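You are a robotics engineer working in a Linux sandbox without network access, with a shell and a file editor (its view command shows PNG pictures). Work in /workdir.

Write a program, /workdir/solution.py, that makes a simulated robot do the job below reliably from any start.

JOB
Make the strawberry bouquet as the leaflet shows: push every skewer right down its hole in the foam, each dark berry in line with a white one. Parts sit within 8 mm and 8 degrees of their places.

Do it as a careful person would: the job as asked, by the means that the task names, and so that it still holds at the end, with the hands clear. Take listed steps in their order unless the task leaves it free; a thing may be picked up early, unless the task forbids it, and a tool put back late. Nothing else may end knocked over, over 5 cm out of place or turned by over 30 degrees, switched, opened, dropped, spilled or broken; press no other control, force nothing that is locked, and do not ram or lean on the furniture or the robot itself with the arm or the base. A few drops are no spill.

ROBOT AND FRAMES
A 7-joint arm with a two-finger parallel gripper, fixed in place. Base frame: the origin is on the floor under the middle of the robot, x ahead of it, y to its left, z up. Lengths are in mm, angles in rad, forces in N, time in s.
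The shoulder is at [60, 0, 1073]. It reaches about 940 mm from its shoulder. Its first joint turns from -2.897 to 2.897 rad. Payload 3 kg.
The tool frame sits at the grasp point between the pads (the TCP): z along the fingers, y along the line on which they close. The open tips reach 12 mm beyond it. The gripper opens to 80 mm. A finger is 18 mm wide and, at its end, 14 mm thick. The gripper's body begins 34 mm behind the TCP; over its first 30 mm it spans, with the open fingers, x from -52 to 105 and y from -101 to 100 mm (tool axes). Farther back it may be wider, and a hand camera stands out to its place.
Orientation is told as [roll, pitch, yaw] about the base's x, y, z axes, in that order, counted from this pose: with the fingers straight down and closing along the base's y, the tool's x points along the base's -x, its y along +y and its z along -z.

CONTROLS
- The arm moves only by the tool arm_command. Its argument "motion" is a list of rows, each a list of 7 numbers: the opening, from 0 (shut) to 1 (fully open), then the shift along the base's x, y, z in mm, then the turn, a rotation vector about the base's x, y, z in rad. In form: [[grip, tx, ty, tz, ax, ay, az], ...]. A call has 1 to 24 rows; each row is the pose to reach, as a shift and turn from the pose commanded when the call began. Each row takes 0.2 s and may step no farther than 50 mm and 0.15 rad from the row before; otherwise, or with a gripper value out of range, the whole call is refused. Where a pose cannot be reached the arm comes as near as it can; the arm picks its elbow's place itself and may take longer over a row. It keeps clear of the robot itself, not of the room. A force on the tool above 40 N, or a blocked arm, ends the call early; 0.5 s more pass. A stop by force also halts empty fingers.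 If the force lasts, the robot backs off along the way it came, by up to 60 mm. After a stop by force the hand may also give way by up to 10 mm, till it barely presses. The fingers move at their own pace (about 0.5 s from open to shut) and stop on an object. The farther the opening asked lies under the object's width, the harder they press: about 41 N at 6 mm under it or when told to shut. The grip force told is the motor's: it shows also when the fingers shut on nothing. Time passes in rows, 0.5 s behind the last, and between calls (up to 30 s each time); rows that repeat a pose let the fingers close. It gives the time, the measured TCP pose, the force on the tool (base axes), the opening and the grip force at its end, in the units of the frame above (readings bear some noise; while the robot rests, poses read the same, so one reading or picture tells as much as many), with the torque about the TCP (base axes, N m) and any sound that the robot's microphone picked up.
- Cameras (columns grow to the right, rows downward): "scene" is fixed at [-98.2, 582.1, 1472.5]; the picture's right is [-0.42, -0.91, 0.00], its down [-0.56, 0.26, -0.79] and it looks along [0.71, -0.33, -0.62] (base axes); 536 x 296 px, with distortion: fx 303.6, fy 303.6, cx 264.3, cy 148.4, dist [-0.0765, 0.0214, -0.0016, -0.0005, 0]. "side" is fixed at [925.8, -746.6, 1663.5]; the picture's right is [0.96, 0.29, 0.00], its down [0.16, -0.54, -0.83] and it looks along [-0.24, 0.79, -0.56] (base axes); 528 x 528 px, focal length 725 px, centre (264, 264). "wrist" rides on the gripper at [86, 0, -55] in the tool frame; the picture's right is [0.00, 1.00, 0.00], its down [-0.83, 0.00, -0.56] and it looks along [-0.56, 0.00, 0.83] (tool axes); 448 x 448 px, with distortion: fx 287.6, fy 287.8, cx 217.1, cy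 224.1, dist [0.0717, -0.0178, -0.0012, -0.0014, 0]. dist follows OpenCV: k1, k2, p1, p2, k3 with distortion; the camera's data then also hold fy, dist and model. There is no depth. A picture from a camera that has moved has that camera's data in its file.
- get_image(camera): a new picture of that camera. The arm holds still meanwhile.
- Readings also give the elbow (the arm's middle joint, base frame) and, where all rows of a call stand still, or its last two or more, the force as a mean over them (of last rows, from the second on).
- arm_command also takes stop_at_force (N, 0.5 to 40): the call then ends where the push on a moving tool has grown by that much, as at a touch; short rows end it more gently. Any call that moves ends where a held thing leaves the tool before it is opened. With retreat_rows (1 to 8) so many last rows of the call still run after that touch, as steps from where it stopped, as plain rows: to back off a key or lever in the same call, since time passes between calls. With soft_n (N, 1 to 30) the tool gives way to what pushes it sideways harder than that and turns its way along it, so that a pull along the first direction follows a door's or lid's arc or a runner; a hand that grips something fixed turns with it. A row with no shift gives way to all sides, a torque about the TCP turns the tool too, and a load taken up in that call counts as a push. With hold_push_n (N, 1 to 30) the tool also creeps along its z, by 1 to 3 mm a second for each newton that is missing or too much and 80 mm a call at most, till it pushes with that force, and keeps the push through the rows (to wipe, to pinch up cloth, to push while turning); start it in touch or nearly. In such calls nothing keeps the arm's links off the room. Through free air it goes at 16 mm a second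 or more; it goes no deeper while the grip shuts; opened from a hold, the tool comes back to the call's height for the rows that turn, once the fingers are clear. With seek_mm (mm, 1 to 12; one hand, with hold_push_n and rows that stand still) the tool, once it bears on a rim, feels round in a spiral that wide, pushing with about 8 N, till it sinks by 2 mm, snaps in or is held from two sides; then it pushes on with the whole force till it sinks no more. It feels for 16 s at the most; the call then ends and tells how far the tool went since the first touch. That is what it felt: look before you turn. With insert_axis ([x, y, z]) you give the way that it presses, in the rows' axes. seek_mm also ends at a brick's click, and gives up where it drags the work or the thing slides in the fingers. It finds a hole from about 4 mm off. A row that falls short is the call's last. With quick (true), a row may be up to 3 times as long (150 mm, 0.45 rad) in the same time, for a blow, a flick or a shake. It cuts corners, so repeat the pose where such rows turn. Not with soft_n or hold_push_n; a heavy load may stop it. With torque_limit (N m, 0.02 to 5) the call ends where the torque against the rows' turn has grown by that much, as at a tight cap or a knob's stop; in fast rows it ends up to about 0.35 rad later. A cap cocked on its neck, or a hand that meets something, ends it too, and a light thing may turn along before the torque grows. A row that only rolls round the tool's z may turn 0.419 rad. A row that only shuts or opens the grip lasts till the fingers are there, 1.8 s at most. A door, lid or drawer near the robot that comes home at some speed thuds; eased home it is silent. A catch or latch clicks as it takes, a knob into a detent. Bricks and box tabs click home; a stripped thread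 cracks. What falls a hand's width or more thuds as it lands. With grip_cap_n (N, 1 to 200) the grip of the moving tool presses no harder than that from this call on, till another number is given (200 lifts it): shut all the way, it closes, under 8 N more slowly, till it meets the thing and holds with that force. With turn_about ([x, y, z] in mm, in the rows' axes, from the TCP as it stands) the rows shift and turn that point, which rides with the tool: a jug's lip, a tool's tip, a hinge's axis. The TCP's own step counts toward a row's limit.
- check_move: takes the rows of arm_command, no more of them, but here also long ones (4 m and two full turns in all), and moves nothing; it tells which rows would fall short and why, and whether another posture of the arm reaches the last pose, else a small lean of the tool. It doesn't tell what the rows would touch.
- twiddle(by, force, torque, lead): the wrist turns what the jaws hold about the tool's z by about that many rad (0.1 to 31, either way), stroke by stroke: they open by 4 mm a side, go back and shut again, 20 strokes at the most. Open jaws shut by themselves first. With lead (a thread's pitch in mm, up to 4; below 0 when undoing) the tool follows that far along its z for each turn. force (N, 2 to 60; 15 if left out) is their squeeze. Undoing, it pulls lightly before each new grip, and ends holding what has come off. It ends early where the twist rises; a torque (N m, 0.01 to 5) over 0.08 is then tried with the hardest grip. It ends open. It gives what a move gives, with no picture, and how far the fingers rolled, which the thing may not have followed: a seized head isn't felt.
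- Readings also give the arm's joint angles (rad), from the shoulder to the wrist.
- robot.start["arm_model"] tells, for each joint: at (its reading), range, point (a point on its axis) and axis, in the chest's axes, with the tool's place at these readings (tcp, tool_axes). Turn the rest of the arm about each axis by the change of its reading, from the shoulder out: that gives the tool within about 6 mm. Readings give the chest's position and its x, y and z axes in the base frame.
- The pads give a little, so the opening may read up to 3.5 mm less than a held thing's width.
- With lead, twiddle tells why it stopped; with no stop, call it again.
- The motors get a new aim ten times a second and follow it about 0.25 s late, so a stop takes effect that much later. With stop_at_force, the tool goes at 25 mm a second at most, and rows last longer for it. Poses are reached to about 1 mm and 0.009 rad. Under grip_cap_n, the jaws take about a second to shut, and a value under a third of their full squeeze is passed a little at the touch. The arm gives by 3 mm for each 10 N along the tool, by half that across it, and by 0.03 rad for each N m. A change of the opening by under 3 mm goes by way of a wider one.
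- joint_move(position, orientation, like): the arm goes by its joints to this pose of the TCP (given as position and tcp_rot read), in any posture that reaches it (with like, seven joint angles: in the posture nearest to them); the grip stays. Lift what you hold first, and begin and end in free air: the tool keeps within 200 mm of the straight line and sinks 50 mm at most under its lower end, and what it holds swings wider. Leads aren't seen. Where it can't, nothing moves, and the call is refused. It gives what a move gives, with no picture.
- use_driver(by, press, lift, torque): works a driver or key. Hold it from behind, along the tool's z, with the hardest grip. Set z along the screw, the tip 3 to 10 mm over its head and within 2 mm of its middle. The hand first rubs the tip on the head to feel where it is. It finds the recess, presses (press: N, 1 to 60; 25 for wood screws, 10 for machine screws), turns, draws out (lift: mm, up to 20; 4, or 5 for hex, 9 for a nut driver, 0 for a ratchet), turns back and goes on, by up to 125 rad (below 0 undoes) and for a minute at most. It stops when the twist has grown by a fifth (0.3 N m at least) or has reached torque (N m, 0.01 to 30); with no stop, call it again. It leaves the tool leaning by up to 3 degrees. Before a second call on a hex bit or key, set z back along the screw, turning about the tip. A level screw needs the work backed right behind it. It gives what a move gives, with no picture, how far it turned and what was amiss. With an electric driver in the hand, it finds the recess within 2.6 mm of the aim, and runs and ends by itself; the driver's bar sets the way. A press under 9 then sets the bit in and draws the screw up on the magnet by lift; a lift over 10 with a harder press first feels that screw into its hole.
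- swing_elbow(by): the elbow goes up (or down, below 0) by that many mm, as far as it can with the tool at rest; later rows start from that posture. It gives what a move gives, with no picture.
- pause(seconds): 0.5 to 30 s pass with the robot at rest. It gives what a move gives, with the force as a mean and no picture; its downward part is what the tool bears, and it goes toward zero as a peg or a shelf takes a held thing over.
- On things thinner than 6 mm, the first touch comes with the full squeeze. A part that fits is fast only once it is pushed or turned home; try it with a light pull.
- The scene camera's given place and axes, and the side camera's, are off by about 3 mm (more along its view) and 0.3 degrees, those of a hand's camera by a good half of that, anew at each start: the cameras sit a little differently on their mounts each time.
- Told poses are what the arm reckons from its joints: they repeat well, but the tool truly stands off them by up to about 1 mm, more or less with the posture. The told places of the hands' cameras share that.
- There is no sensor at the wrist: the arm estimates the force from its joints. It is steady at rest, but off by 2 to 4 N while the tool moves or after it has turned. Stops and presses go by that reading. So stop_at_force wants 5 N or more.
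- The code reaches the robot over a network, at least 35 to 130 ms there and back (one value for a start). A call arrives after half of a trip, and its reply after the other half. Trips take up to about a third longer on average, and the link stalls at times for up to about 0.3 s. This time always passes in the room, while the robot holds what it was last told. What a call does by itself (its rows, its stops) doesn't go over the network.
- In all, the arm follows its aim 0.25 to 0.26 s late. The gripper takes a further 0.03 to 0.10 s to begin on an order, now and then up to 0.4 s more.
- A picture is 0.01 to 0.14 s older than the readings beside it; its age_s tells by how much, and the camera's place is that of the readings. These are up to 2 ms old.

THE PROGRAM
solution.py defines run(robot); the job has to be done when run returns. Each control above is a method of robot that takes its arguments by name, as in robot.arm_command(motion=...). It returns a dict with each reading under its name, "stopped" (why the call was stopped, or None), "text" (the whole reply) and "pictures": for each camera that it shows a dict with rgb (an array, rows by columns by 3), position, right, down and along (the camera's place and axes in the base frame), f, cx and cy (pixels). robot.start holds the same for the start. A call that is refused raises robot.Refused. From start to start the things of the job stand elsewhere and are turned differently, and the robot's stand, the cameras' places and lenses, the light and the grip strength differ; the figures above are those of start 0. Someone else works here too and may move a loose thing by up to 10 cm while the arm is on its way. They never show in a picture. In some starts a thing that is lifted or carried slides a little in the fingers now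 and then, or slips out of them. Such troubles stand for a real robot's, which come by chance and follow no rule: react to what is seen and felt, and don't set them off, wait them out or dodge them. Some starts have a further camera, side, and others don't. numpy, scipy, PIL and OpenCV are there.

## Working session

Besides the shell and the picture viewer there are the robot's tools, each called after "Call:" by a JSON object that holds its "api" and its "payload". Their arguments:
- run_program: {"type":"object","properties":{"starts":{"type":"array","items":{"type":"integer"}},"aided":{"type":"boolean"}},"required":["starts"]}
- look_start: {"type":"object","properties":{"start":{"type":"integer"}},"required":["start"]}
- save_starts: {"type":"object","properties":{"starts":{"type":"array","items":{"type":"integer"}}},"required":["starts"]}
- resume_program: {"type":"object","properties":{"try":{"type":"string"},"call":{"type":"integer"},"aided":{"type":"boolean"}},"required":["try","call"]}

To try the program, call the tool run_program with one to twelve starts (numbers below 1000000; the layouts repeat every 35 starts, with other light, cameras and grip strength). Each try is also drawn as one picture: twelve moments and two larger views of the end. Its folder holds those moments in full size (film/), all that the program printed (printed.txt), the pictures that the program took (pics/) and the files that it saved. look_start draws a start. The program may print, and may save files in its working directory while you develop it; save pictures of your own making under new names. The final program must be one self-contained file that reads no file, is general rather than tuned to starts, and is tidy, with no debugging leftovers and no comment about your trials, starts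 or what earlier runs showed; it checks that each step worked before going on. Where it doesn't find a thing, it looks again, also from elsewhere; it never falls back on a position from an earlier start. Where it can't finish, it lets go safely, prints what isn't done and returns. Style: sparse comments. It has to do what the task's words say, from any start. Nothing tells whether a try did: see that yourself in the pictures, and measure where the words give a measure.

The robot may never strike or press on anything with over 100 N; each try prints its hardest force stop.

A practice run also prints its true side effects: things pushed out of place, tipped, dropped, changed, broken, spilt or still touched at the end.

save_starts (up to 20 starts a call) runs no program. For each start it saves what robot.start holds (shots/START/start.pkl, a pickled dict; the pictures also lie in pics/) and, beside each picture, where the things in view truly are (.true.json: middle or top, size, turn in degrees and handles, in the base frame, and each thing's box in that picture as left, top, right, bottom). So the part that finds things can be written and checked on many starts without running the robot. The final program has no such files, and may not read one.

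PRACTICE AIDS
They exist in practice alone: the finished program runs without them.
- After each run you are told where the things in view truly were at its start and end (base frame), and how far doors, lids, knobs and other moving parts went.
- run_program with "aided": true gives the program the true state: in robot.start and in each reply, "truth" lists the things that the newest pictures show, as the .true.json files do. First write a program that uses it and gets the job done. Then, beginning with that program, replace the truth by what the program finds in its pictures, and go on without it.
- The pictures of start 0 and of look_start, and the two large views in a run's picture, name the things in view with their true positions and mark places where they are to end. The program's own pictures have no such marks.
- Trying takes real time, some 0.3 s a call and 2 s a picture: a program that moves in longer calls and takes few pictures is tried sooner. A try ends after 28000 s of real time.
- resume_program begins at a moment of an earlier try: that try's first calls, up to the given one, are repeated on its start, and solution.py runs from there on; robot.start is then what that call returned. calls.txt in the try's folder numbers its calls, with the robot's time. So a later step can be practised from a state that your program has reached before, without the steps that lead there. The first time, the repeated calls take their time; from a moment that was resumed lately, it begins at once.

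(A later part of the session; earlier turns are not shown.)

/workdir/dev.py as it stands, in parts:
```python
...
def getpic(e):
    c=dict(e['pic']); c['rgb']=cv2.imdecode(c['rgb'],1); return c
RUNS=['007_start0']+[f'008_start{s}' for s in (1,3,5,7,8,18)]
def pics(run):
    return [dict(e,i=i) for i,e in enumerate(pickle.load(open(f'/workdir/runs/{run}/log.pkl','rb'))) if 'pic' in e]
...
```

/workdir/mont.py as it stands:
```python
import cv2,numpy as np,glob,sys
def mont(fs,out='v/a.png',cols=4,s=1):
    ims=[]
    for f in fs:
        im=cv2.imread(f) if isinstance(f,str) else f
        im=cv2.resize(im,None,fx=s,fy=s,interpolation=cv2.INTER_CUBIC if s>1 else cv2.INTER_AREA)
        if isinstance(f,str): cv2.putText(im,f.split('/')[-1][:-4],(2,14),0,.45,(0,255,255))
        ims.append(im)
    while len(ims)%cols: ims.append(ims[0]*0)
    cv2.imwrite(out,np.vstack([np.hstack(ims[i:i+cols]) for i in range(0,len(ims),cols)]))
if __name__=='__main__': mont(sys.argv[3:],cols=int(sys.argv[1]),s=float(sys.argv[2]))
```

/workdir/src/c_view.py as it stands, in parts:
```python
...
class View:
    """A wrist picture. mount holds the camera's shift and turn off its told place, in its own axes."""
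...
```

```bash
cd /workdir && cat src/c_view.py dev.py t1.py
```

```text
CAMERA_PLACE = np.array([85.1, 0.0, -55.6])


class View:
    """A wrist picture. mount holds the camera's shift and turn off its told place, in its own axes."""

    def __init__(self, picture, mount):
        self.told = (np.array(picture["position"], float),
                     np.array([picture[k] for k in ("right", "down", "along")], float))
        self.remount(mount)
        self.f = np.array([picture["f"], picture.get("fy", picture["f"])])
        self.middle = np.array([picture["cx"], picture["cy"]])
        self.dist = np.array(picture.get("dist", np.zeros(5)), float)
        rgb = cv2.GaussianBlur(np.float32(picture["rgb"]), (0, 0), 0.6)
        self.size = np.array(rgb.shape[1::-1])
        self.rgb = rgb / np.float32(colour_cast(rgb))
        self.log = np.log(self.rgb + 6)
        self.grey = self.log.mean(2)
        self.red = self.log[..., 0] - self.log[..., 1]
        self.yellow = self.log[..., 1] - self.log[..., 2]

    def remount(self, mount):
        self.eye = self.told[0] + mount[:3] @ self.told[1]
        self.axes = Rotation.from_rotvec(mount[3:]).as_matrix() @ self.told[1]

    def project(self, points):
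        q = (points - self.eye) @ self.axes.T
        x, y = (np.clip(q[..., i] / np.maximum(q[..., 2], 1), -1.3, 1.3) for i in (0, 1))
        k1, k2, p1, p2, k3 = self.dist
        r = x * x + y * y
        bend = 1 + r * (k1 + r * (k2 + r * k3))
        return self.middle + self.f * np.stack([x * bend + 2 * p1 * x * y + p2 * (r + 2 * x * x),
                                                y * bend + 2 * p2 * x * y + p1 * (r + 2 * y * y)], -1)

    def rays(self, pixels):
        flat = ((np.asarray(pixels, float) - self.middle) / self.f).reshape(-1, 1, 2)
        flat = cv2.undistortPoints(flat, np.eye(3), self.dist)[:, 0]
        return unit(np.c_[flat, np.ones(len(flat))] @ self.axes)

    def on_level(self, pixels, z):
        rays = self.rays(pixels)
        return self.eye + rays * ((z - self.eye[2]) / np.minimum(rays[:, 2:], -1e-3))

    def scale(self, points):
        """Pixels per mm at these points."""
        return self.f[0] / np.maximum((points - self.eye) @ self.axes[2], 1)

    def inside(self, pixels, margin=3):
        return ((pixels >= margin) & (pixels < self.size - 1 - margin)).all(-1)

    def sees(self, points, balls):
        return self.inside(self.project(points)) & (sight_gap(self.eye, points, balls) > 0)

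    def edges(self, image, pixels, normals, reach):
        """Along each normal, the place and steepness of the steepest rise (of change, in colour)."""
        steps = np.arange(-reach - 1, reach + 1.01, 0.5)
        values = sample(image, pixels[:, None] + steps[:, None] * normals[:, None])
        slope = (values[:, 2:] - values[:, :-2])
        if slope.ndim == 3:
            slope = np.linalg.norm(slope, axis=2)
        peak = slope[:, 1:-1].argmax(1) + 1
        left, top, right = (slope[np.arange(len(peak)), peak + k] for k in (-1, 0, 1))
        shift = steps[peak + 1] + np.clip(0.25 * (right - left) / np.maximum(2 * top - left - right, 1e-6), -.5, .5)
        return pixels + shift[:, None] * normals, np.where(top >= np.maximum(left, right), top, 0)


def sample(image, pixels):
    flat = np.float32(pixels).reshape(-1, 2)
    padded = np.resize(flat, (len(flat) // 512 + 1, 512, 2))
    values = cv2.remap(image, padded, None, cv2.INTER_LINEAR, borderMode=cv2.BORDER_REPLICATE)
    return values.reshape(-1, *image.shape[2:])[:len(flat)].reshape(pixels.shape[:-1] + image.shape[2:])


def colour_cast(rgb):
    """The commonest tint among the bright, nearly grey pixels."""
    pixels = rgb[::3, ::3].reshape(-1, 3)
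    pixels = np.log(pixels[(pixels.min(1) > 60) & (pixels.max(1) < 245)])
    tints = pixels - pixels.mean(1, keepdims=True)
    cast = np.zeros(3)
    for radius in (0.2, 0.12, 0.08):
        near = np.linalg.norm(tints - cast, axis=1) < radius
        if near.sum() > 50:
            cast = np.median(tints[near], axis=0)
    return np.exp(cast)


def sight_gap(eye, points, balls):
    """How far each line of sight passes from the nearest ball."""
    flat = points.reshape(-1, 3)
    if not len(balls):
        return np.full(points.shape[:-1], np.inf)
    eyes = np.broadcast_to(eye, points.shape).reshape(-1, 3)
    gaps = rod_distance(np.float32(balls[:, :3].T[:, None]), eyes, flat, 0) - balls[:, 3]
    return gaps.min(1).reshape(points.shape[:-1])


def outward(outline):
    """Unit normals of closed convex outlines (..., points, 2)."""
    along = np.roll(outline, -1, -2) - np.roll(outline, 1, -2)
    normal = unit(along[..., ::-1] * [1, -1])
    return normal * np.sign(dot(normal, outline - outline.mean(-2, keepdims=True)))[..., None]


def peaks(image, least, apart):
    rows, columns = np.nonzero((image > least) & (image >= cv2.dilate(image, np.ones((apart, apart)))))
    order = np.argsort(-image[rows, columns])
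    return np.c_[columns, rows][order]


def dark_spots(view):
    """Small round dark spots on a bright, grey ground."""
    response = np.zeros_like(view.grey)
    for sigma in (1.6, 2.4, 3.6, 5.2):
        blurred = cv2.GaussianBlur(view.grey, (0, 0), sigma)
        xx, yy, xy = (cv2.Sobel(blurred, -1, *d, scale=sigma ** 2 / 4) for d in ((2, 0), (0, 2), (1, 1)))
        response = np.maximum(response, (xx + yy) / 2 - np.hypot((xx - yy) / 2, xy))
    ground = cv2.medianBlur(np.uint8(np.clip(view.rgb, 0, 255)), 31).astype(float)
    plain = (ground.min(2) > 0.85 * ground.max(2)) & (ground.min(2) > 0.55 * np.percentile(ground.min(2), 98))
    return peaks(response * plain, 0.07, 7)[:150].astype(float)


def find_pot(view, levels):
    """The pot whose hole pattern best fits the dark spots, with its foam within these heights."""
    pixels = dark_spots(view)
    if len(pixels) < 5:
        return None
    level = np.mean(levels)
    spots = (view.on_level(pixels, level) - view.eye)[:, :2] @ [1, 1j]
    pattern = Pot(np.zeros(3), 0.0).mouths()[1:, :2] @ [1, 1j]
    tree = cKDTree(np.c_[spots.real, spots.imag])
    pairs = tree.query_pairs(100, output_type="ndarray")
    first, second = spots[np.r_[pairs, pairs[:, ::-1]].T]
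    ends = np.array([(0, 1), (0, 4), (0, 5), (4, 5), (4, 8), (5, 8), (8, 9)])
    turn = ((second - first)[:, None] / (pattern[ends[:, 1]] - pattern[ends[:, 0]]))
    centre = first[:, None] - turn * pattern[ends[:, 0]]
    z = view.eye[2] + (level - view.eye[2]) / np.abs(turn)
    fits = (z > levels[0]) & (z < levels[1])
    if not fits.any():
        return None
    turn, centre, z = turn[fits], centre[fits], z[fits]
    holes = centre[:, None] + turn[:, None] * pattern
    miss = tree.query(np.stack([holes.real, holes.imag], -1))[0] / np.abs(turn)[:, None]
    score = np.maximum(1 - (miss / 4.5) ** 2, 0).sum(1)
    best = score.argmax()
    if score[best] < 5.5:
        return None
    offset = centre[best] / abs(turn[best])
    return Pot(np.array([view.eye[0] + offset.real, view.eye[1] + offset.imag, z[best]]), np.angle(turn[best]))


def sight_holes(view, pot, balls):
    """The holes whose rims show plainly near their expected places, and their middles in the picture."""
    circle = heading(np.arange(24) * np.pi / 12) * MOUTH_RADIUS
    bright = np.ascontiguousarray(view.rgb[..., 2])
    holes, middles = [], []
    for hole, mouth in enumerate(pot.mouths()):
        clear = view.sees(mouth + circle, balls)
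        if hole == 0 or clear.sum() < 12:
            continue
        rim, scale = view.project(mouth + circle), view.scale(mouth)
        normals = outward(rim)
        foam = np.percentile(sample(bright, view.project(mouth + 1.9 * circle)), 70)
        design = np.c_[normals, np.ones(24)]
        fit = np.zeros(3)
        for reach in (3.5, 2.0, 1.2):
            found, slope = view.edges(bright, rim + fit[:2], normals, max(reach * scale, 1.5))
            offset, good = dot(found - rim, normals), clear & (slope > 0.07 * foam)
            for limit in (np.inf, 1.5, 0.8, 0.6):
                used = good & (np.abs(design @ fit - offset) < limit * max(scale, 1))
                fit = np.linalg.solve(design[used].T @ design[used] + np.diag([.01, .01, 2]),
                                      design[used].T @ offset[used])
        if used.sum() >= 13 and abs(fit[2]) < 0.9 * max(scale, 1):
            holes.append(hole)
            middles.append(view.project(mouth) + fit[:2])
    return holes, np.reshape(middles, (-1, 2))


def track_pot(view, pot, balls, least=4):
    """The pot's place refitted to this view, or None if it isn't about where it was."""
    holes, middles = sight_holes(view, pot, balls)
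    if len(holes) < least:
        return None
    seen = view.on_level(middles, pot.centre[2])

    def moved(x):
        return Pot(pot.centre + [x[0], x[1], 0], pot.yaw + x[2] / 50)

    fit = least_squares(lambda x: (moved(x).mouths()[holes] - seen)[:, :2].ravel(), np.zeros(3),
                        loss="cauchy", f_scale=0.5)
    agree = np.linalg.norm(fit.fun.reshape(-1, 2), axis=1) < 1.2
    return moved(fit.x) if agree.sum() >= max(least, 0.6 * len(holes)) else None


def calibrate(sightings, pot):
    """The pot's place and the camera's mount, from (view, holes, middles) taken from several sides."""
    spread = np.array([1.8, 1.8, 2.5, 0.003, 0.003, 0.003])
    wobble = np.array([0.35, 0.35, 0.35, 0.001, 0.001, 0.001])

    def moved(x):
        return Pot(pot.centre + x[:3], pot.yaw + x[3] / 50)

    def misfit(x):
        mouths, errors = moved(x).mouths(), []
        for (view, holes, middles), own in zip(sightings, x[10:].reshape(-1, 6)):
            view.remount(x[4:10] * spread + own * wobble)
            errors.append((view.project(mouths[holes]) - middles).ravel() / 0.25)
        return np.concatenate([*errors, x[4:]])

    fit = least_squares(misfit, np.zeros(10 + 6 * len(sightings)))
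    if np.abs(fit.x[4:]).max() > 5 or np.sqrt(np.mean(fit.fun ** 2)) > 2:
        raise Setback("the views of the pot disagree")
    return moved(fit.x), fit.x[4:10] * spread


import glob,pickle,time,sys,os
exec(''.join(open(f).read() for f in sorted(glob.glob('/workdir/src/[a-e]_*.py'))))
from mont import mont
np.set_printoptions(suppress=True,precision=2,linewidth=200)
def getpic(e):
    c=dict(e['pic']); c['rgb']=cv2.imdecode(c['rgb'],1); return c
RUNS=['007_start0']+[f'008_start{s}' for s in (1,3,5,7,8,18)]
def pics(run):
    return [dict(e,i=i) for i,e in enumerate(pickle.load(open(f'/workdir/runs/{run}/log.pkl','rb'))) if 'pic' in e]
def tpot(e):
    t=e['truth'][0]; return Pot(np.array([*t['centre'][:2],857.]),np.radians(t['yaw']))
def tstock(e):
    out=[]
    for t in e['truth']:
        k={'pearl':'white'}.get(t['name'].split()[0],t['name'].split()[0])
        if ('pop' in t['name'] or 'pick' in t['name']) and abs(t['foot_top_z'][0]-736)<3 and t['tilt']<5:
            out.append(Skewer(k,np.array([*t['centre'][:2],736.]),UP,heading(np.radians(t['yaw']))))
    return out
def tstands(e):
    T=e['truth']; out=[]
    for idx in ([2,3,6,8,10,11],[4,5,7,9,12,13]):
        P=np.array([T[i]['centre'] for i in idx]); d=P[1]-P[0]
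        out.append(Stand(np.array([*P.mean(0)[:2],776.]),np.arctan2(d[1],d[0])))
    return out
def tballs(e):
    p=tpot(e); b=[p.seat(h).balls() for h in e['filled']]+[s.balls() for s in tstock(e)]
    if e['held']: b.append(Skewer(**e['held']).placed(e['p'],e['R']).balls())
    return np.vstack(b)
from dev import *
mounts={}
for run in RUNS:
    E=pics(run); S=[]; t=time.time()
    for e in E[:6]:
        v=View(getpic(e),np.zeros(6)); p=find_pot(v,(780,940))
        if p is None: print('none',e['i'],end=' '); continue
        p.yaw=tpot(e).yaw+wrap(p.yaw-tpot(e).yaw,np.pi/2)
        h,m=sight_holes(v,p,np.zeros((0,4))); print(np.round(p.centre-tpot(e).centre),len(h),end=' '); S.append((v,h,m))
    p,m=calibrate(S,p); mounts[run]=(m,p.centre[2])
    print('\n',run,p.centre-tpot(e).centre,round(np.degrees(p.yaw-tpot(e).yaw),1),m[:3],m[3:]*1000,round(time.time()-t,1))
    for tag in ('look','pre','after','final'):
        r=[];n=0;g=0
        for e in E:
            if e['tag']!=tag: continue
            v=View(getpic(e),m); q=tpot(e); q.centre[2]=p.centre[2]; k=track_pot(v,q,tballs(e),3); n+=1
            if k: r.append([*(k.centre-q.centre)[:2],np.degrees(k.yaw-q.yaw)])
            f=find_pot(v,(835,880)); g+=f is not None and np.linalg.norm(f.centre-q.centre)<30
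            if f is not None and np.linalg.norm(f.centre-q.centre)>30: print('false',e['i'])
        if r: print('   ',tag,len(r),'/',n,'global',g,np.mean(r,0),np.std(r,0))
pickle.dump(mounts,open('mounts.pkl','wb'))
```

```bash
cd /workdir && cat src/x_aided.py lv.py; ls runs/008_start5 runs/008_start5/pics | head -40
```

```text
import pickle, time
LEANS=np.arange(-35,36,5)
def spins(axis, ref, angles, lean):
    e=np.c_[angles,np.full(len(angles),-np.radians(lean))]
    return frame(-axis,ref)@Rotation.from_euler('ZY',e).as_matrix()
class Job:
    def __init__(s,robot):
        s.robot=robot; s.arm=Arm(robot); s.pl=Planner(np.array([60,0,1073.])); s.log=[]; s.filled=set()
        s.truth=robot.start['truth']; s.sync(True)
        orig=s.arm.read
        def read(o):
            orig(o); s.truth=o['truth']
            extra=[l for l in o['text'].split('\n') if not l.startswith(('t:','pos','tcp','wrist','mom','grip','fing','joint','elbow','chest','mean'))]
            if extra or np.linalg.norm(s.arm.force)>12: print('  !!',o['t'],s.tag,extra,o['wrist_force'],o['gripper_width'])
            s.log.append(dict(tag=s.tag,move={k:v for k,v in o.items() if k!='pictures'},aim=s.arm.aim))
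            s.watch()
        s.arm.read=read; s.tag='start'; s.held=None; s.hc=None
    def watch(s):
        t=s.truth[0]
        if np.linalg.norm(np.array(t['centre'][:2])-s.lastpot)>1.5: print('  POT moved',s.arm.reply['t'],s.tag,s.lastpot,t)
        s.lastpot=np.array(t['centre'][:2])
        if s.held is not None:
            mid=s.held.tip+s.held.axis*LENGTH[s.held.kind]/2
            t=s.near(s.arm.p+s.arm.R@mid,s.held.kind); d=s.arm.R.T@(t['centre']-s.arm.p)-mid
            if np.linalg.norm(d-s.hc)>1.6: print('  SLIP',s.arm.reply['t'],s.tag,np.round(d,1),t['centre'],t['tilt'],'exp tilt',round(np.degrees(np.arccos(min(1,(s.arm.R@s.held.axis)[2])))),s.arm.width); s.hc=d
    def near(s,p,kind):
        return min([t for t in s.truth if t['name'].startswith({'white':'pearl'}.get(kind,kind)) and ('pop' in t['name'] or 'pick' in t['name'])],key=lambda t:np.linalg.norm(t['centre']-p))
    def sync(s,first=False):
        t=s.truth[0]; s.pot=Pot(np.array([*t['centre'][:2],857.]),np.radians(t['yaw']))
        if first: s.lastpot=s.pot.centre[:2]
        s.stock=[]
        for t in s.truth:
            k={'pearl':'white'}.get(t['name'].split()[0],t['name'].split()[0])
            if ('pop' in t['name'] or 'pick' in t['name']) and abs(t['foot_top_z'][0]-736)<3 and t['tilt']<5:
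                s.stock.append(Skewer(k,np.array([*t['centre'][:2],736.]),UP,heading(np.radians(t['yaw']))))
    def balls(s,without=None):
        return np.vstack([s.pot.balls()]+[s.pot.seat(h).balls() for h in s.filled]+[k.balls() for k in s.stock if k is not without])
    def pic(s,tag,**kw):
        o=s.robot.get_image(camera='wrist'); c=dict(o['pictures']['wrist']); c['rgb']=cv2.imencode('.png',c['rgb'])[1]; s.truth=o['truth']
        s.log.append(dict(tag=tag,pic=c,truth=o['truth'],p=s.arm.p,R=s.arm.R,width=s.arm.width,filled=sorted(s.filled),held=None if s.held is None else vars(s.held),**kw))
    def go(s,p,R):
        t=time.process_time(); path=s.pl.path(s.arm.aim,(p,R),s.balls(),790,max(s.arm.opening,s.arm.width),s.held)
        t=time.process_time()-t
        if path is None: raise Setback('no path '+s.tag)
        if t>2 or path[2].min()<6: print('  path',s.tag,round(t,1),round(path[2].min(),1))
        if not s.arm.travel(*path): raise Setback('stopped '+s.tag)
    def view(s,target,dist,z,roll,off=22):
        p=target+UP*dist
        for _ in range(4):
            R=s.pl.axes(p,unit(z),roll); a=np.radians(off)
            p=target-R@(np.array([85.1,0,-55.6])+dist*np.array([-np.sin(a),0,np.cos(a)]))
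        return p,R
    def options(s,sk,balls,lean,rises,opening):
        ang=np.radians(np.arange(0,360,10.)) if sk.kind!='heart' else np.array([.5,1.5])*np.pi
        R=spins(sk.axis,sk.across,ang,lean); P=sk.waist-R@PAD
        ok=s.pl.reaches(P+sk.axis*rises[-1],R)&s.pl.reaches(P,R)
        R,P=R[ok],P[ok]
        if not len(P): return R,np.zeros((0,len(rises)))
        return R,np.stack([s.pl.clearance(P+sk.axis*r,R,balls,opening) for r in rises],1)
    def choose(s,kind):
        picks={};puts={}
        for sk in s.stock:
            if sk.kind!=kind: continue
            for l in LEANS:
                R,g=s.options(sk,s.balls(sk),l,[0,52],WIDTH[kind]+18)
                if len(R):
                    sc=np.minimum(g.min(1),18)-18-.5*abs(s.pl.roll(sk.waist,R)+.6)-.1*np.maximum(s.pl.stretch(sk.waist+UP*52,R)-695,0); k=sc.argmax(); picks[sk,l]=(sc[k],R[k],g[k].min())
        for h in range(13):
            if HOLES[h][0]!=kind or h in s.filled: continue
            sk=s.pot.seat(h); rises=np.array([0,hole_depth(h)-26,hole_depth(h)-16,hole_depth(h)+7])
            for l in LEANS:
                R,g=s.options(sk,s.balls(),l,rises,WIDTH[kind]+10)
                if len(R):
                    g=np.minimum.accumulate(g[:,::-1],1)[:,::-1][:,:3]
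                    sc=np.minimum(g,13)+np.minimum(g-6,0)*2-[0,8,11]-.3*abs(s.pl.roll(sk.waist,R)+.6)[:,None]; k,j=np.unravel_index(sc.argmax(),sc.shape); puts[h,l]=(sc[k,j],R[k],rises[j],g[k,j])
        best={}
        for (sk,l),a in picks.items():
            for (h,m),b in puts.items():
                if l==m and l<=30:
                    v=a[0]*.7+b[0]-.06*abs(l)
                    if (sk,h) not in best or v>best[sk,h][0]: best[sk,h]=(v,sk,h,l,a,b)
        from scipy.optimize import linear_sum_assignment
        S=list({k[0] for k in best}); H=list({k[1] for k in best})
        if not S: raise Setback('nothing to choose')
        M=np.array([[best.get((a,h),(-999,))[0] for h in H] for a in S]); i,j=linear_sum_assignment(-M)
        k=np.argmin(np.where(M[i,j]>-999,M[i,j],999))
        return best[S[i[k]],H[j[k]]]
    def one(s,kind):
        A=s.arm; s.sync(); t=time.process_time()
        v,sk,h,l,a,b=s.choose(kind); R=a[1]
        print(kind,'t',A.reply['t'],'from',sk.tip[:2],'hole',h,'lean',l,'gaps %.0f %.0f'%(a[2],b[3]),'short %.0f'%b[2],'rolls %.1f %.1f'%(s.pl.roll(sk.waist,R),s.pl.roll(s.pot.seat(h).waist,b[1])),'cpu %.1f'%(time.process_time()-t))
        p=sk.waist-R@PAD; A.opening=WIDTH[kind]+18
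        s.tag='topick'; s.go(p+UP*52,R); s.pic('pregrasp',target=vars(sk))
        t=s.near(sk.tip+UP*90,kind)
        if np.linalg.norm(t['centre'][:2]-sk.tip[:2])>2: print('  POP MOVED',t); return
        s.tag='down'; A.line(p,step=12); s.tag='grip'; A.grip(0,grip_cap_n=18)
        s.held=sk.seen_from(A.p,A.R); s.hc=np.zeros(3); s.stock.remove(sk); w=A.width
        s.tag='lift'; A.line(p+UP*52,step=9); s.pic('lifted')
        seat=s.pot.seat(h); R=b[1]; roll=s.pl.roll(seat.waist,R)
        out=unit((s.pot.centre-s.pl.shoulder)*[1,1,0])
        for dist in range(330,520,20):
            q,Q=s.view(s.pot.centre-out*110,dist,-UP,roll,off=22-l*.6)
            if s.pl.clearance(q[None],Q[None],s.balls(),40,s.held)[0]>25 and s.pl.reaches(q,Q): break
        else: q,Q=s.view(s.pot.centre-out*200,400,-UP,roll,off=10)
        s.tag='tolook'; s.go(q,Q); s.pic('look'); s.sync(); seat=s.pot.seat(h)
        off=s.hc*[1.8,1.8,1]
        p=seat.tip-R@(s.held.tip+off); D=hole_depth(h); ax=seat.axis
        s.tag='tohole'; s.go(p+ax*(D+7),R); s.pic('pre',hole=h)
        if np.linalg.norm(s.hc)>0:
            mid=s.held.tip+s.held.axis*LENGTH[kind]/2; t=s.near(A.p+A.R@mid,kind); d=A.R.T@(t['centre']-A.p)-mid
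            al=s.held.axis*(d@s.held.axis); e=np.linalg.norm(mid+al-PAD); p=seat.tip-R@(s.held.tip+al+(d-al)*(e+LENGTH[kind]/2)/e); A.line(p+ax*(D+7),step=5); s.pic('pre',hole=h)
        s.tag='enter'
        if not A.line(p+ax*(D-14),step=3,stop_at_force=8): raise Setback('enter')
        s.tag='push'; A.line(p+ax*(b[2] or -3),step=5); f=A.force@ax; s.pic('in',hole=h)
        s.held=None; s.tag='open'; A.grip(WIDTH[kind]+10); s.tag='back'; A.line(p+ax*(D+7),step=10)
        if b[2]:
            t=s.near(seat.tip+ax*LENGTH[kind]/2,kind); print('   slid',t['centre'],t['tilt'])
            A.grip(0); s.tag='press'; A.line(p+ax*35,step=4); f=A.force@ax; A.line(p+ax*(D+7),step=10)
        s.filled.add(h); s.pic('after',hole=h)
        t=s.near(seat.tip+ax*LENGTH[kind]/2,kind)
        print('   w',w,'F %.1f'%f,'err',np.round(t['centre']-(seat.tip+ax*LENGTH[kind]/2),1),t['tilt'],t['yaw'] if kind=='heart' else '',A.reply['joint angles'])
def run(robot):
    s=Job(robot)
    try:
        for az in (-20,30):
            e=heading(np.radians(az)); s.go(*s.view(s.pl.shoulder*[1,1,0]+e*680+UP*776,620,-UP,0,off=24)); s.pic('survey')
        out=unit((s.pot.centre-s.pl.shoulder)*[1,1,0]); left=np.cross(UP,out)
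        for roll,z in [(1.4,-UP-.3*left),(0,-UP-.25*out),(-1.5,-UP+.3*out+.2*left),(-3,-UP+.35*out)]:
            s.go(*s.view(s.pot.centre,250,z,roll)); s.pic('calib')
        for kind in ORDER:
            for _ in range(7):
                if all(h in s.filled for h in range(13) if HOLES[h][0]==kind): break
                try: s.one(kind)
                except Setback as e:
                    print('SETBACK',e)
                    if 'nothing' in str(e): break
                    s.pic('fail'); s.arm.read(robot.pause(seconds=2)); s.held=None; s.arm.grip(70); s.arm.line(s.arm.p+UP*20); s.pic('fail2')
                    print([(t['name'][:4],t['centre'],t['tilt']) for t in s.truth if t['tilt']>30])
        s.arm.opening=80
        for roll,z in [(-1.5,-UP+.3*out+.2*left),(0,-UP-.1*out)]:
            s.go(*s.view(s.pot.centre,380,z,roll)); s.pic('final')
    except Setback as e:
        print('SETBACK',e); s.pic('fail'); s.arm.read(robot.pause(seconds=2)); print([(t['name'][:4],t['centre'],t['tilt']) for t in s.truth])
    finally:
        pickle.dump(s.log,open('log.pkl','wb'))
from util import *
from mont import mont
import sys
L=loadlog(int(sys.argv[1])); tags=sys.argv[2].split(','); sl=eval('np.s_['+sys.argv[3]+']') if len(sys.argv)>3 else np.s_[:]
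ims=[]
for i,e in enumerate(L):
    if 'pic' in e and (e['tag'] in tags or tags==['all']):
        im=getpic(e)['rgb'][:,:,::-1].copy(); cv2.putText(im,f"{i} {e['tag']}",(2,14),0,.5,(0,255,255)); ims.append(im)
mont(ims[sl],cols=int(sys.argv[4]) if len(sys.argv)>4 else 4,s=float(sys.argv[5]) if len(sys.argv)>5 else 1)
runs/008_start5:
calls.txt
film
film.png
log.pkl
pics
printed.txt
solution.py

runs/008_start5/pics:
000_scene.json
000_scene.png
000_side.json
000_side.png
000_wrist.json
000_wrist.png
002_wrist.json
002_wrist.png
005_wrist.json
005_wrist.png
007_wrist.json
007_wrist.png
010_wrist.json
010_wrist.png
012_wrist.json
012_wrist.png
015_wrist.json
015_wrist.png
019_wrist.json
019_wrist.png
024_wrist.json
024_wrist.png
027_wrist.json
027_wrist.png
029_wrist.json
029_wrist.png
033_wrist.json
033_wrist.png
036_wrist.json
036_wrist.png
```

```bash
cd /workdir && cat mont.py util.py && cat > sv.py <<'E'
from dev import *
ims=[]
for run in RUNS[:6]:
    for e in pics(run):
        if e['tag']=='survey': ims.append(getpic(e)['rgb'][:,:,::-1])
mont(ims,cols=4,s=1)
E
python3 sv.py
```

```text
import cv2,numpy as np,glob,sys
def mont(fs,out='v/a.png',cols=4,s=1):
    ims=[]
    for f in fs:
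        im=cv2.imread(f) if isinstance(f,str) else f
        im=cv2.resize(im,None,fx=s,fy=s,interpolation=cv2.INTER_CUBIC if s>1 else cv2.INTER_AREA)
        if isinstance(f,str): cv2.putText(im,f.split('/')[-1][:-4],(2,14),0,.45,(0,255,255))
        ims.append(im)
    while len(ims)%cols: ims.append(ims[0]*0)
    cv2.imwrite(out,np.vstack([np.hstack(ims[i:i+cols]) for i in range(0,len(ims),cols)]))
if __name__=='__main__': mont(sys.argv[3:],cols=int(sys.argv[1]),s=float(sys.argv[2]))
import numpy as np, cv2, pickle, json
from scipy.spatial.transform import Rotation as Rot
def KD(c):
    K=np.array([[c['f'],0,c['cx']],[0,c.get('fy',c['f']),c['cy']],[0,0,1.]])
    D=np.array(c.get('dist',np.zeros(5)),float)
    return K,D
def axes(c): return np.array([c['right'],c['down'],c['along']],float)
def proj(c,P):
    P=np.atleast_2d(np.array(P,float)); K,D=KD(c)
    q=(P-np.array(c['position']))@axes(c).T
    return cv2.projectPoints(q,np.zeros(3),np.zeros(3),K,D)[0].reshape(-1,2)
def rays(c,uv):
    K,D=KD(c); uv=np.array(uv,float).reshape(-1,1,2)
    n=cv2.undistortPoints(uv,K,D).reshape(-1,2)
    d=np.c_[n,np.ones(len(n))]@axes(c)
    return d/np.linalg.norm(d,axis=1)[:,None]
def onz(c,uv,z):
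    d=rays(c,uv); p=np.array(c['position']); return p+d*((z-p[2])/d[:,2])[:,None]
def tri(obs):
    A=np.zeros((3,3));b=np.zeros(3)
    for c,uv in obs:
        d=rays(c,uv)[0]; M=np.eye(3)-np.outer(d,d); A+=M; b+=M@np.array(c['position'])
    return np.linalg.solve(A,b)
def start(s): return pickle.load(open(f'/workdir/shots/{s}/start.pkl','rb'))
def truth(s): return json.load(open(f'/workdir/shots/{s%35}/pics/000_scene.true.json'))['things']
def loadpic(path):
    c=json.load(open(path.replace('.png','.json'))); c['rgb']=cv2.imread(path)[:,:,::-1].copy(); return c
def loadlog(run):
    import glob
    L=pickle.load(open(glob.glob(f'/workdir/runs/{run:03d}_*/log.pkl')[0],'rb'))
    return L
def getpic(e):
    c=dict(e['pic']); c['rgb']=cv2.imdecode(c['rgb'],1); return c
```

View /workdir/v/a.png

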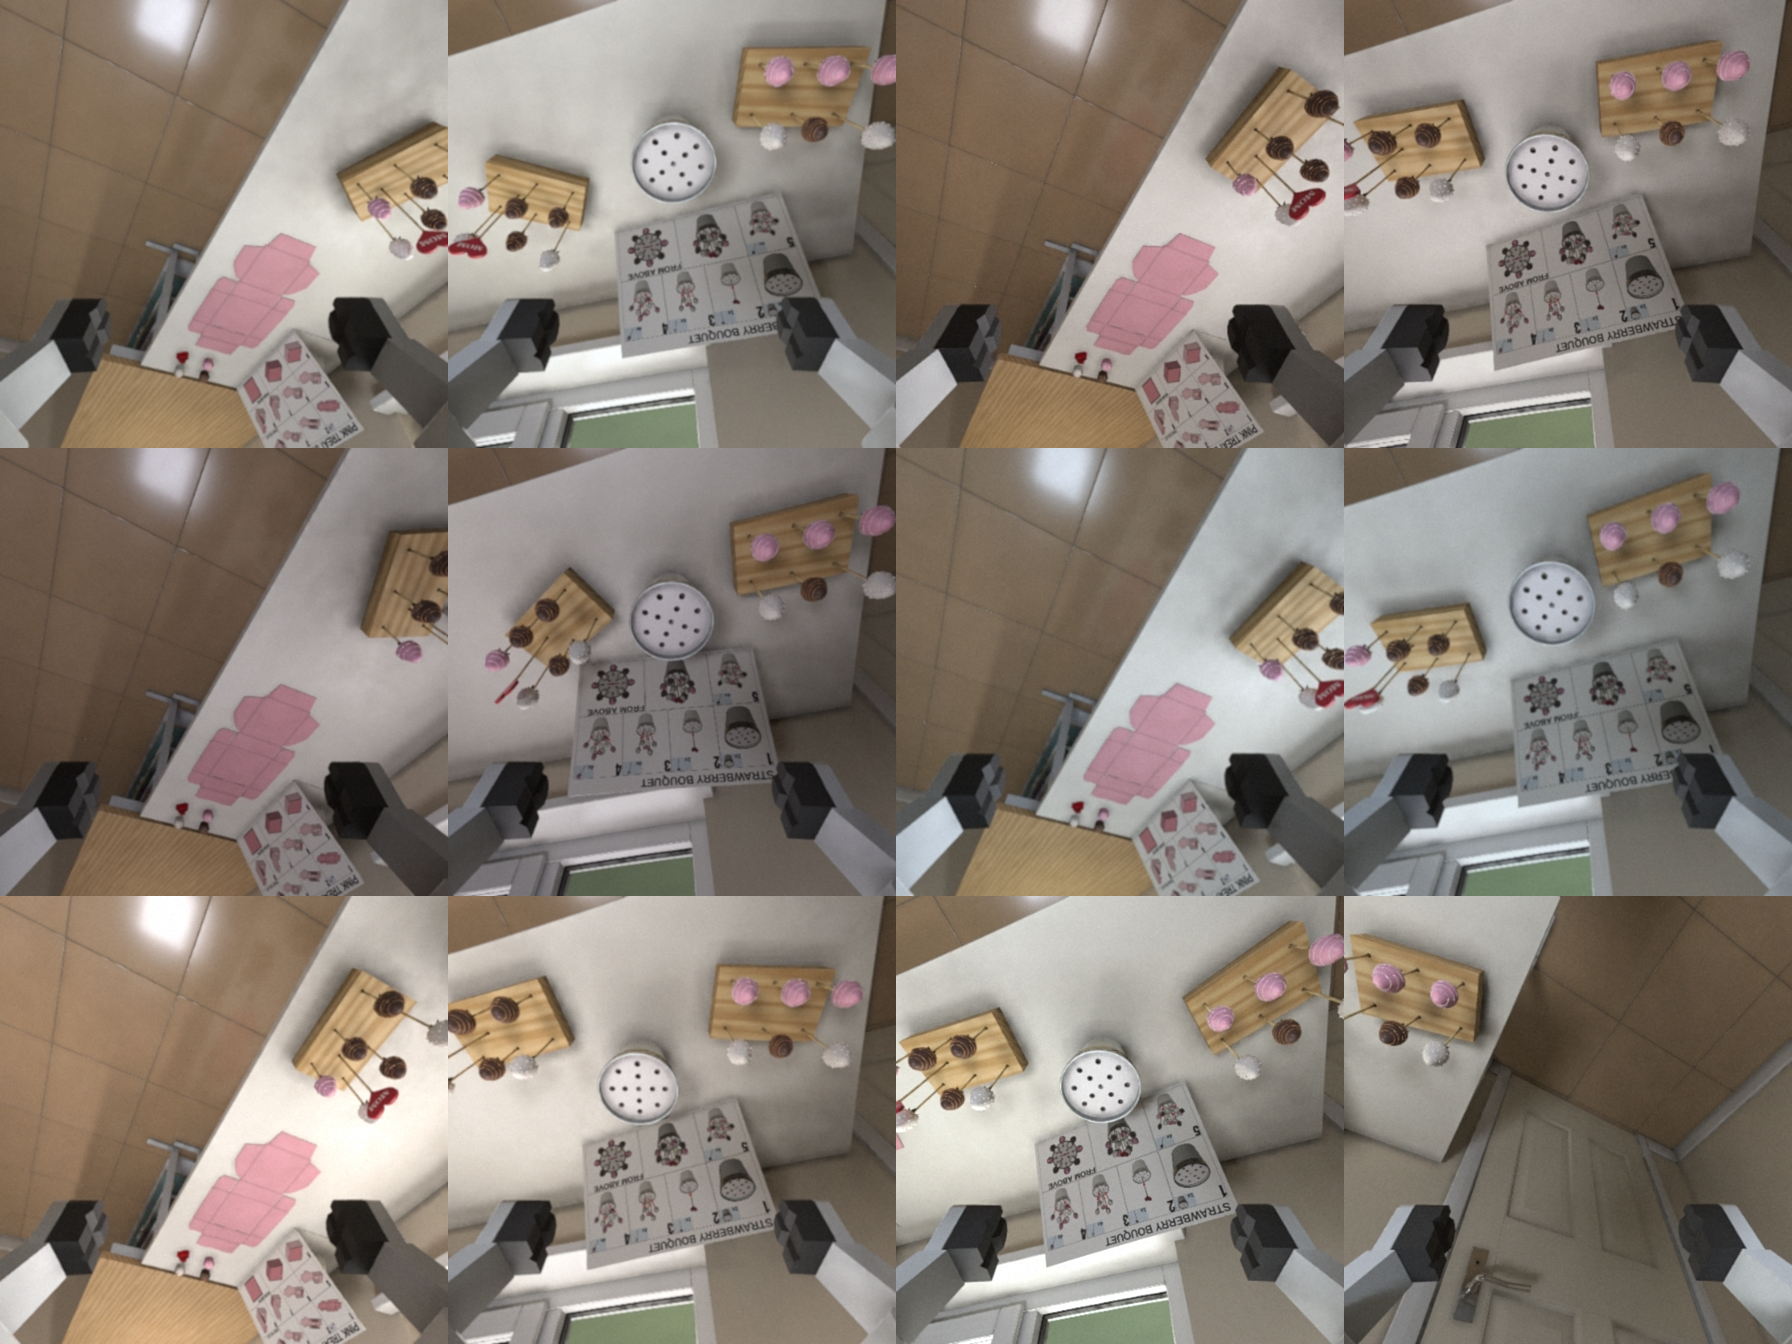

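```bash
cd /workdir && cat > sv.py <<'E'
from dev import *
ims=[]
M=pickle.load(open('mounts.pkl','rb'))
def g(a,lo,hi): return cv2.applyColorMap(np.uint8(np.clip((a-lo)/(hi-lo),0,1)*255),cv2.COLORMAP_TURBO)
sel=[(1,'survey',0),(2,'survey',1),(3,'pregrasp',1),(4,'pregrasp',9)]
for r,tag,k in sel:
    e=[e for e in pics(RUNS[r]) if e['tag']==tag][k]
    v=View(getpic(e),M[RUNS[r]][0])
    ims+=[np.uint8(np.clip(v.rgb,0,255))[:,:,::-1],g(v.yellow,-.3,1.2),g(v.red,-.3,1.2),g(v.grey,2.5,5.5)]
mont(ims,cols=4,s=1)
E
python3 sv.py
```

```text
(no output)
```

View /workdir/v/a.png

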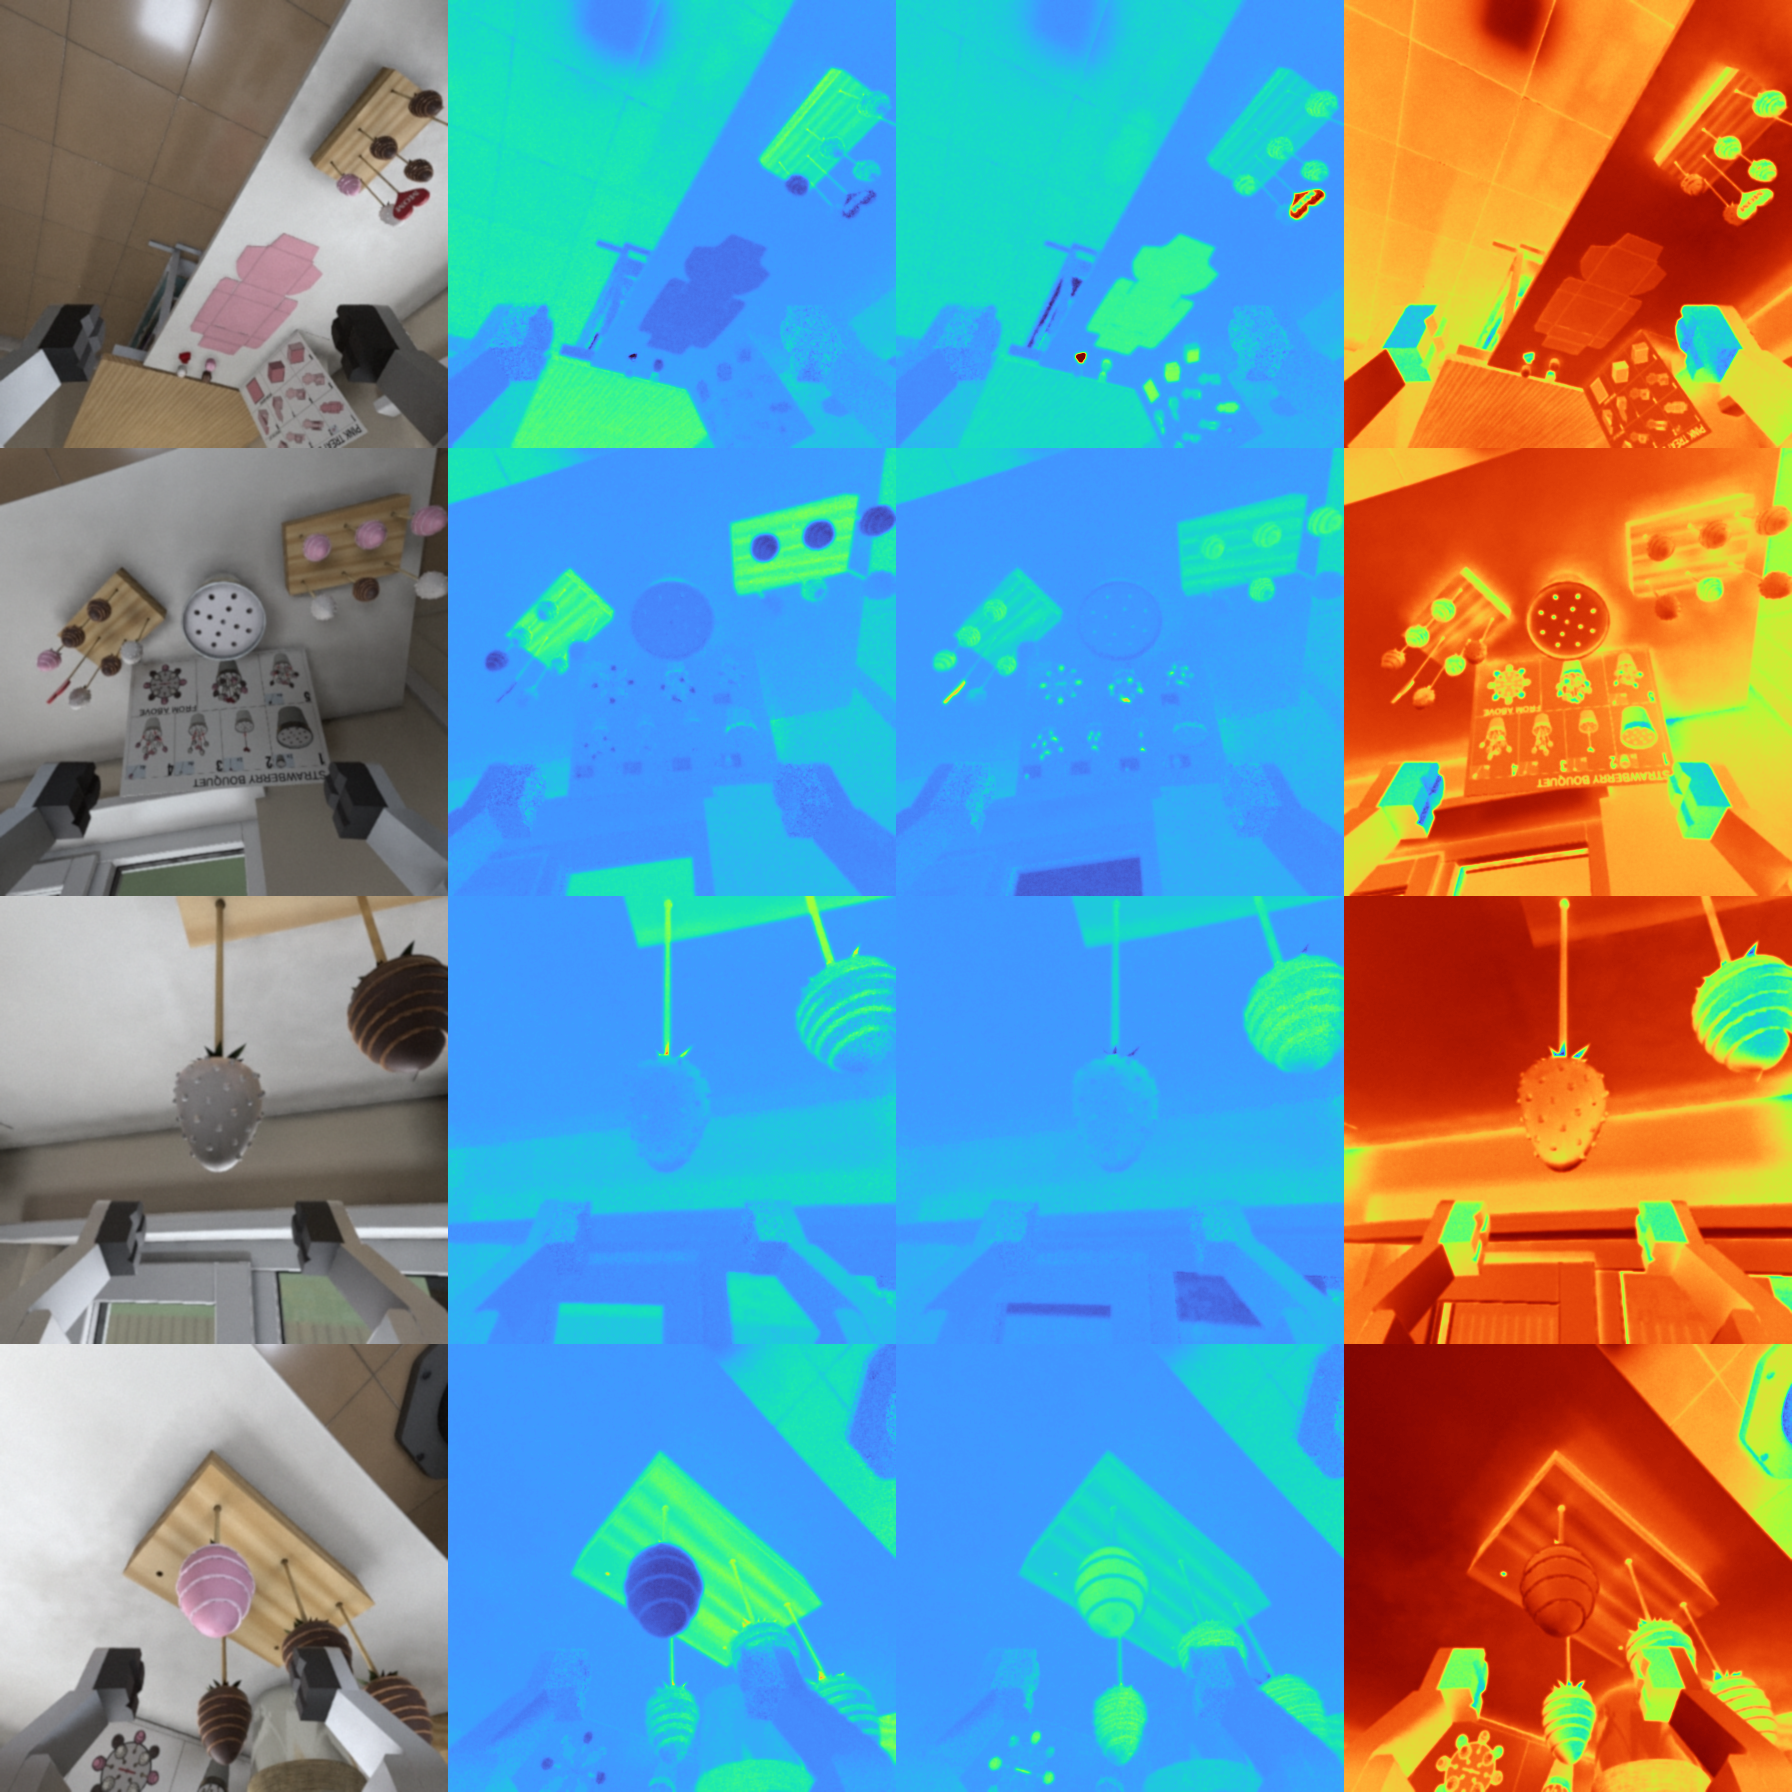

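```bash
cd /workdir && cat > sv.py <<'E'
from dev import *
ims=[]
M=pickle.load(open('mounts.pkl','rb'))
r=int(sys.argv[1])
for e in [e for e in pics(RUNS[r]) if e['tag']==sys.argv[2]][:16]:
    v=View(getpic(e),M[RUNS[r]][0])
    im=getpic(e)['rgb'][:,:,::-1].copy(); cv2.putText(im,str(e['i']),(2,14),0,.5,(0,255,255))
    ims.append(im)
mont(ims,cols=4,s=1)
E
python3 sv.py 3 pre
```

```text
(no output)
```

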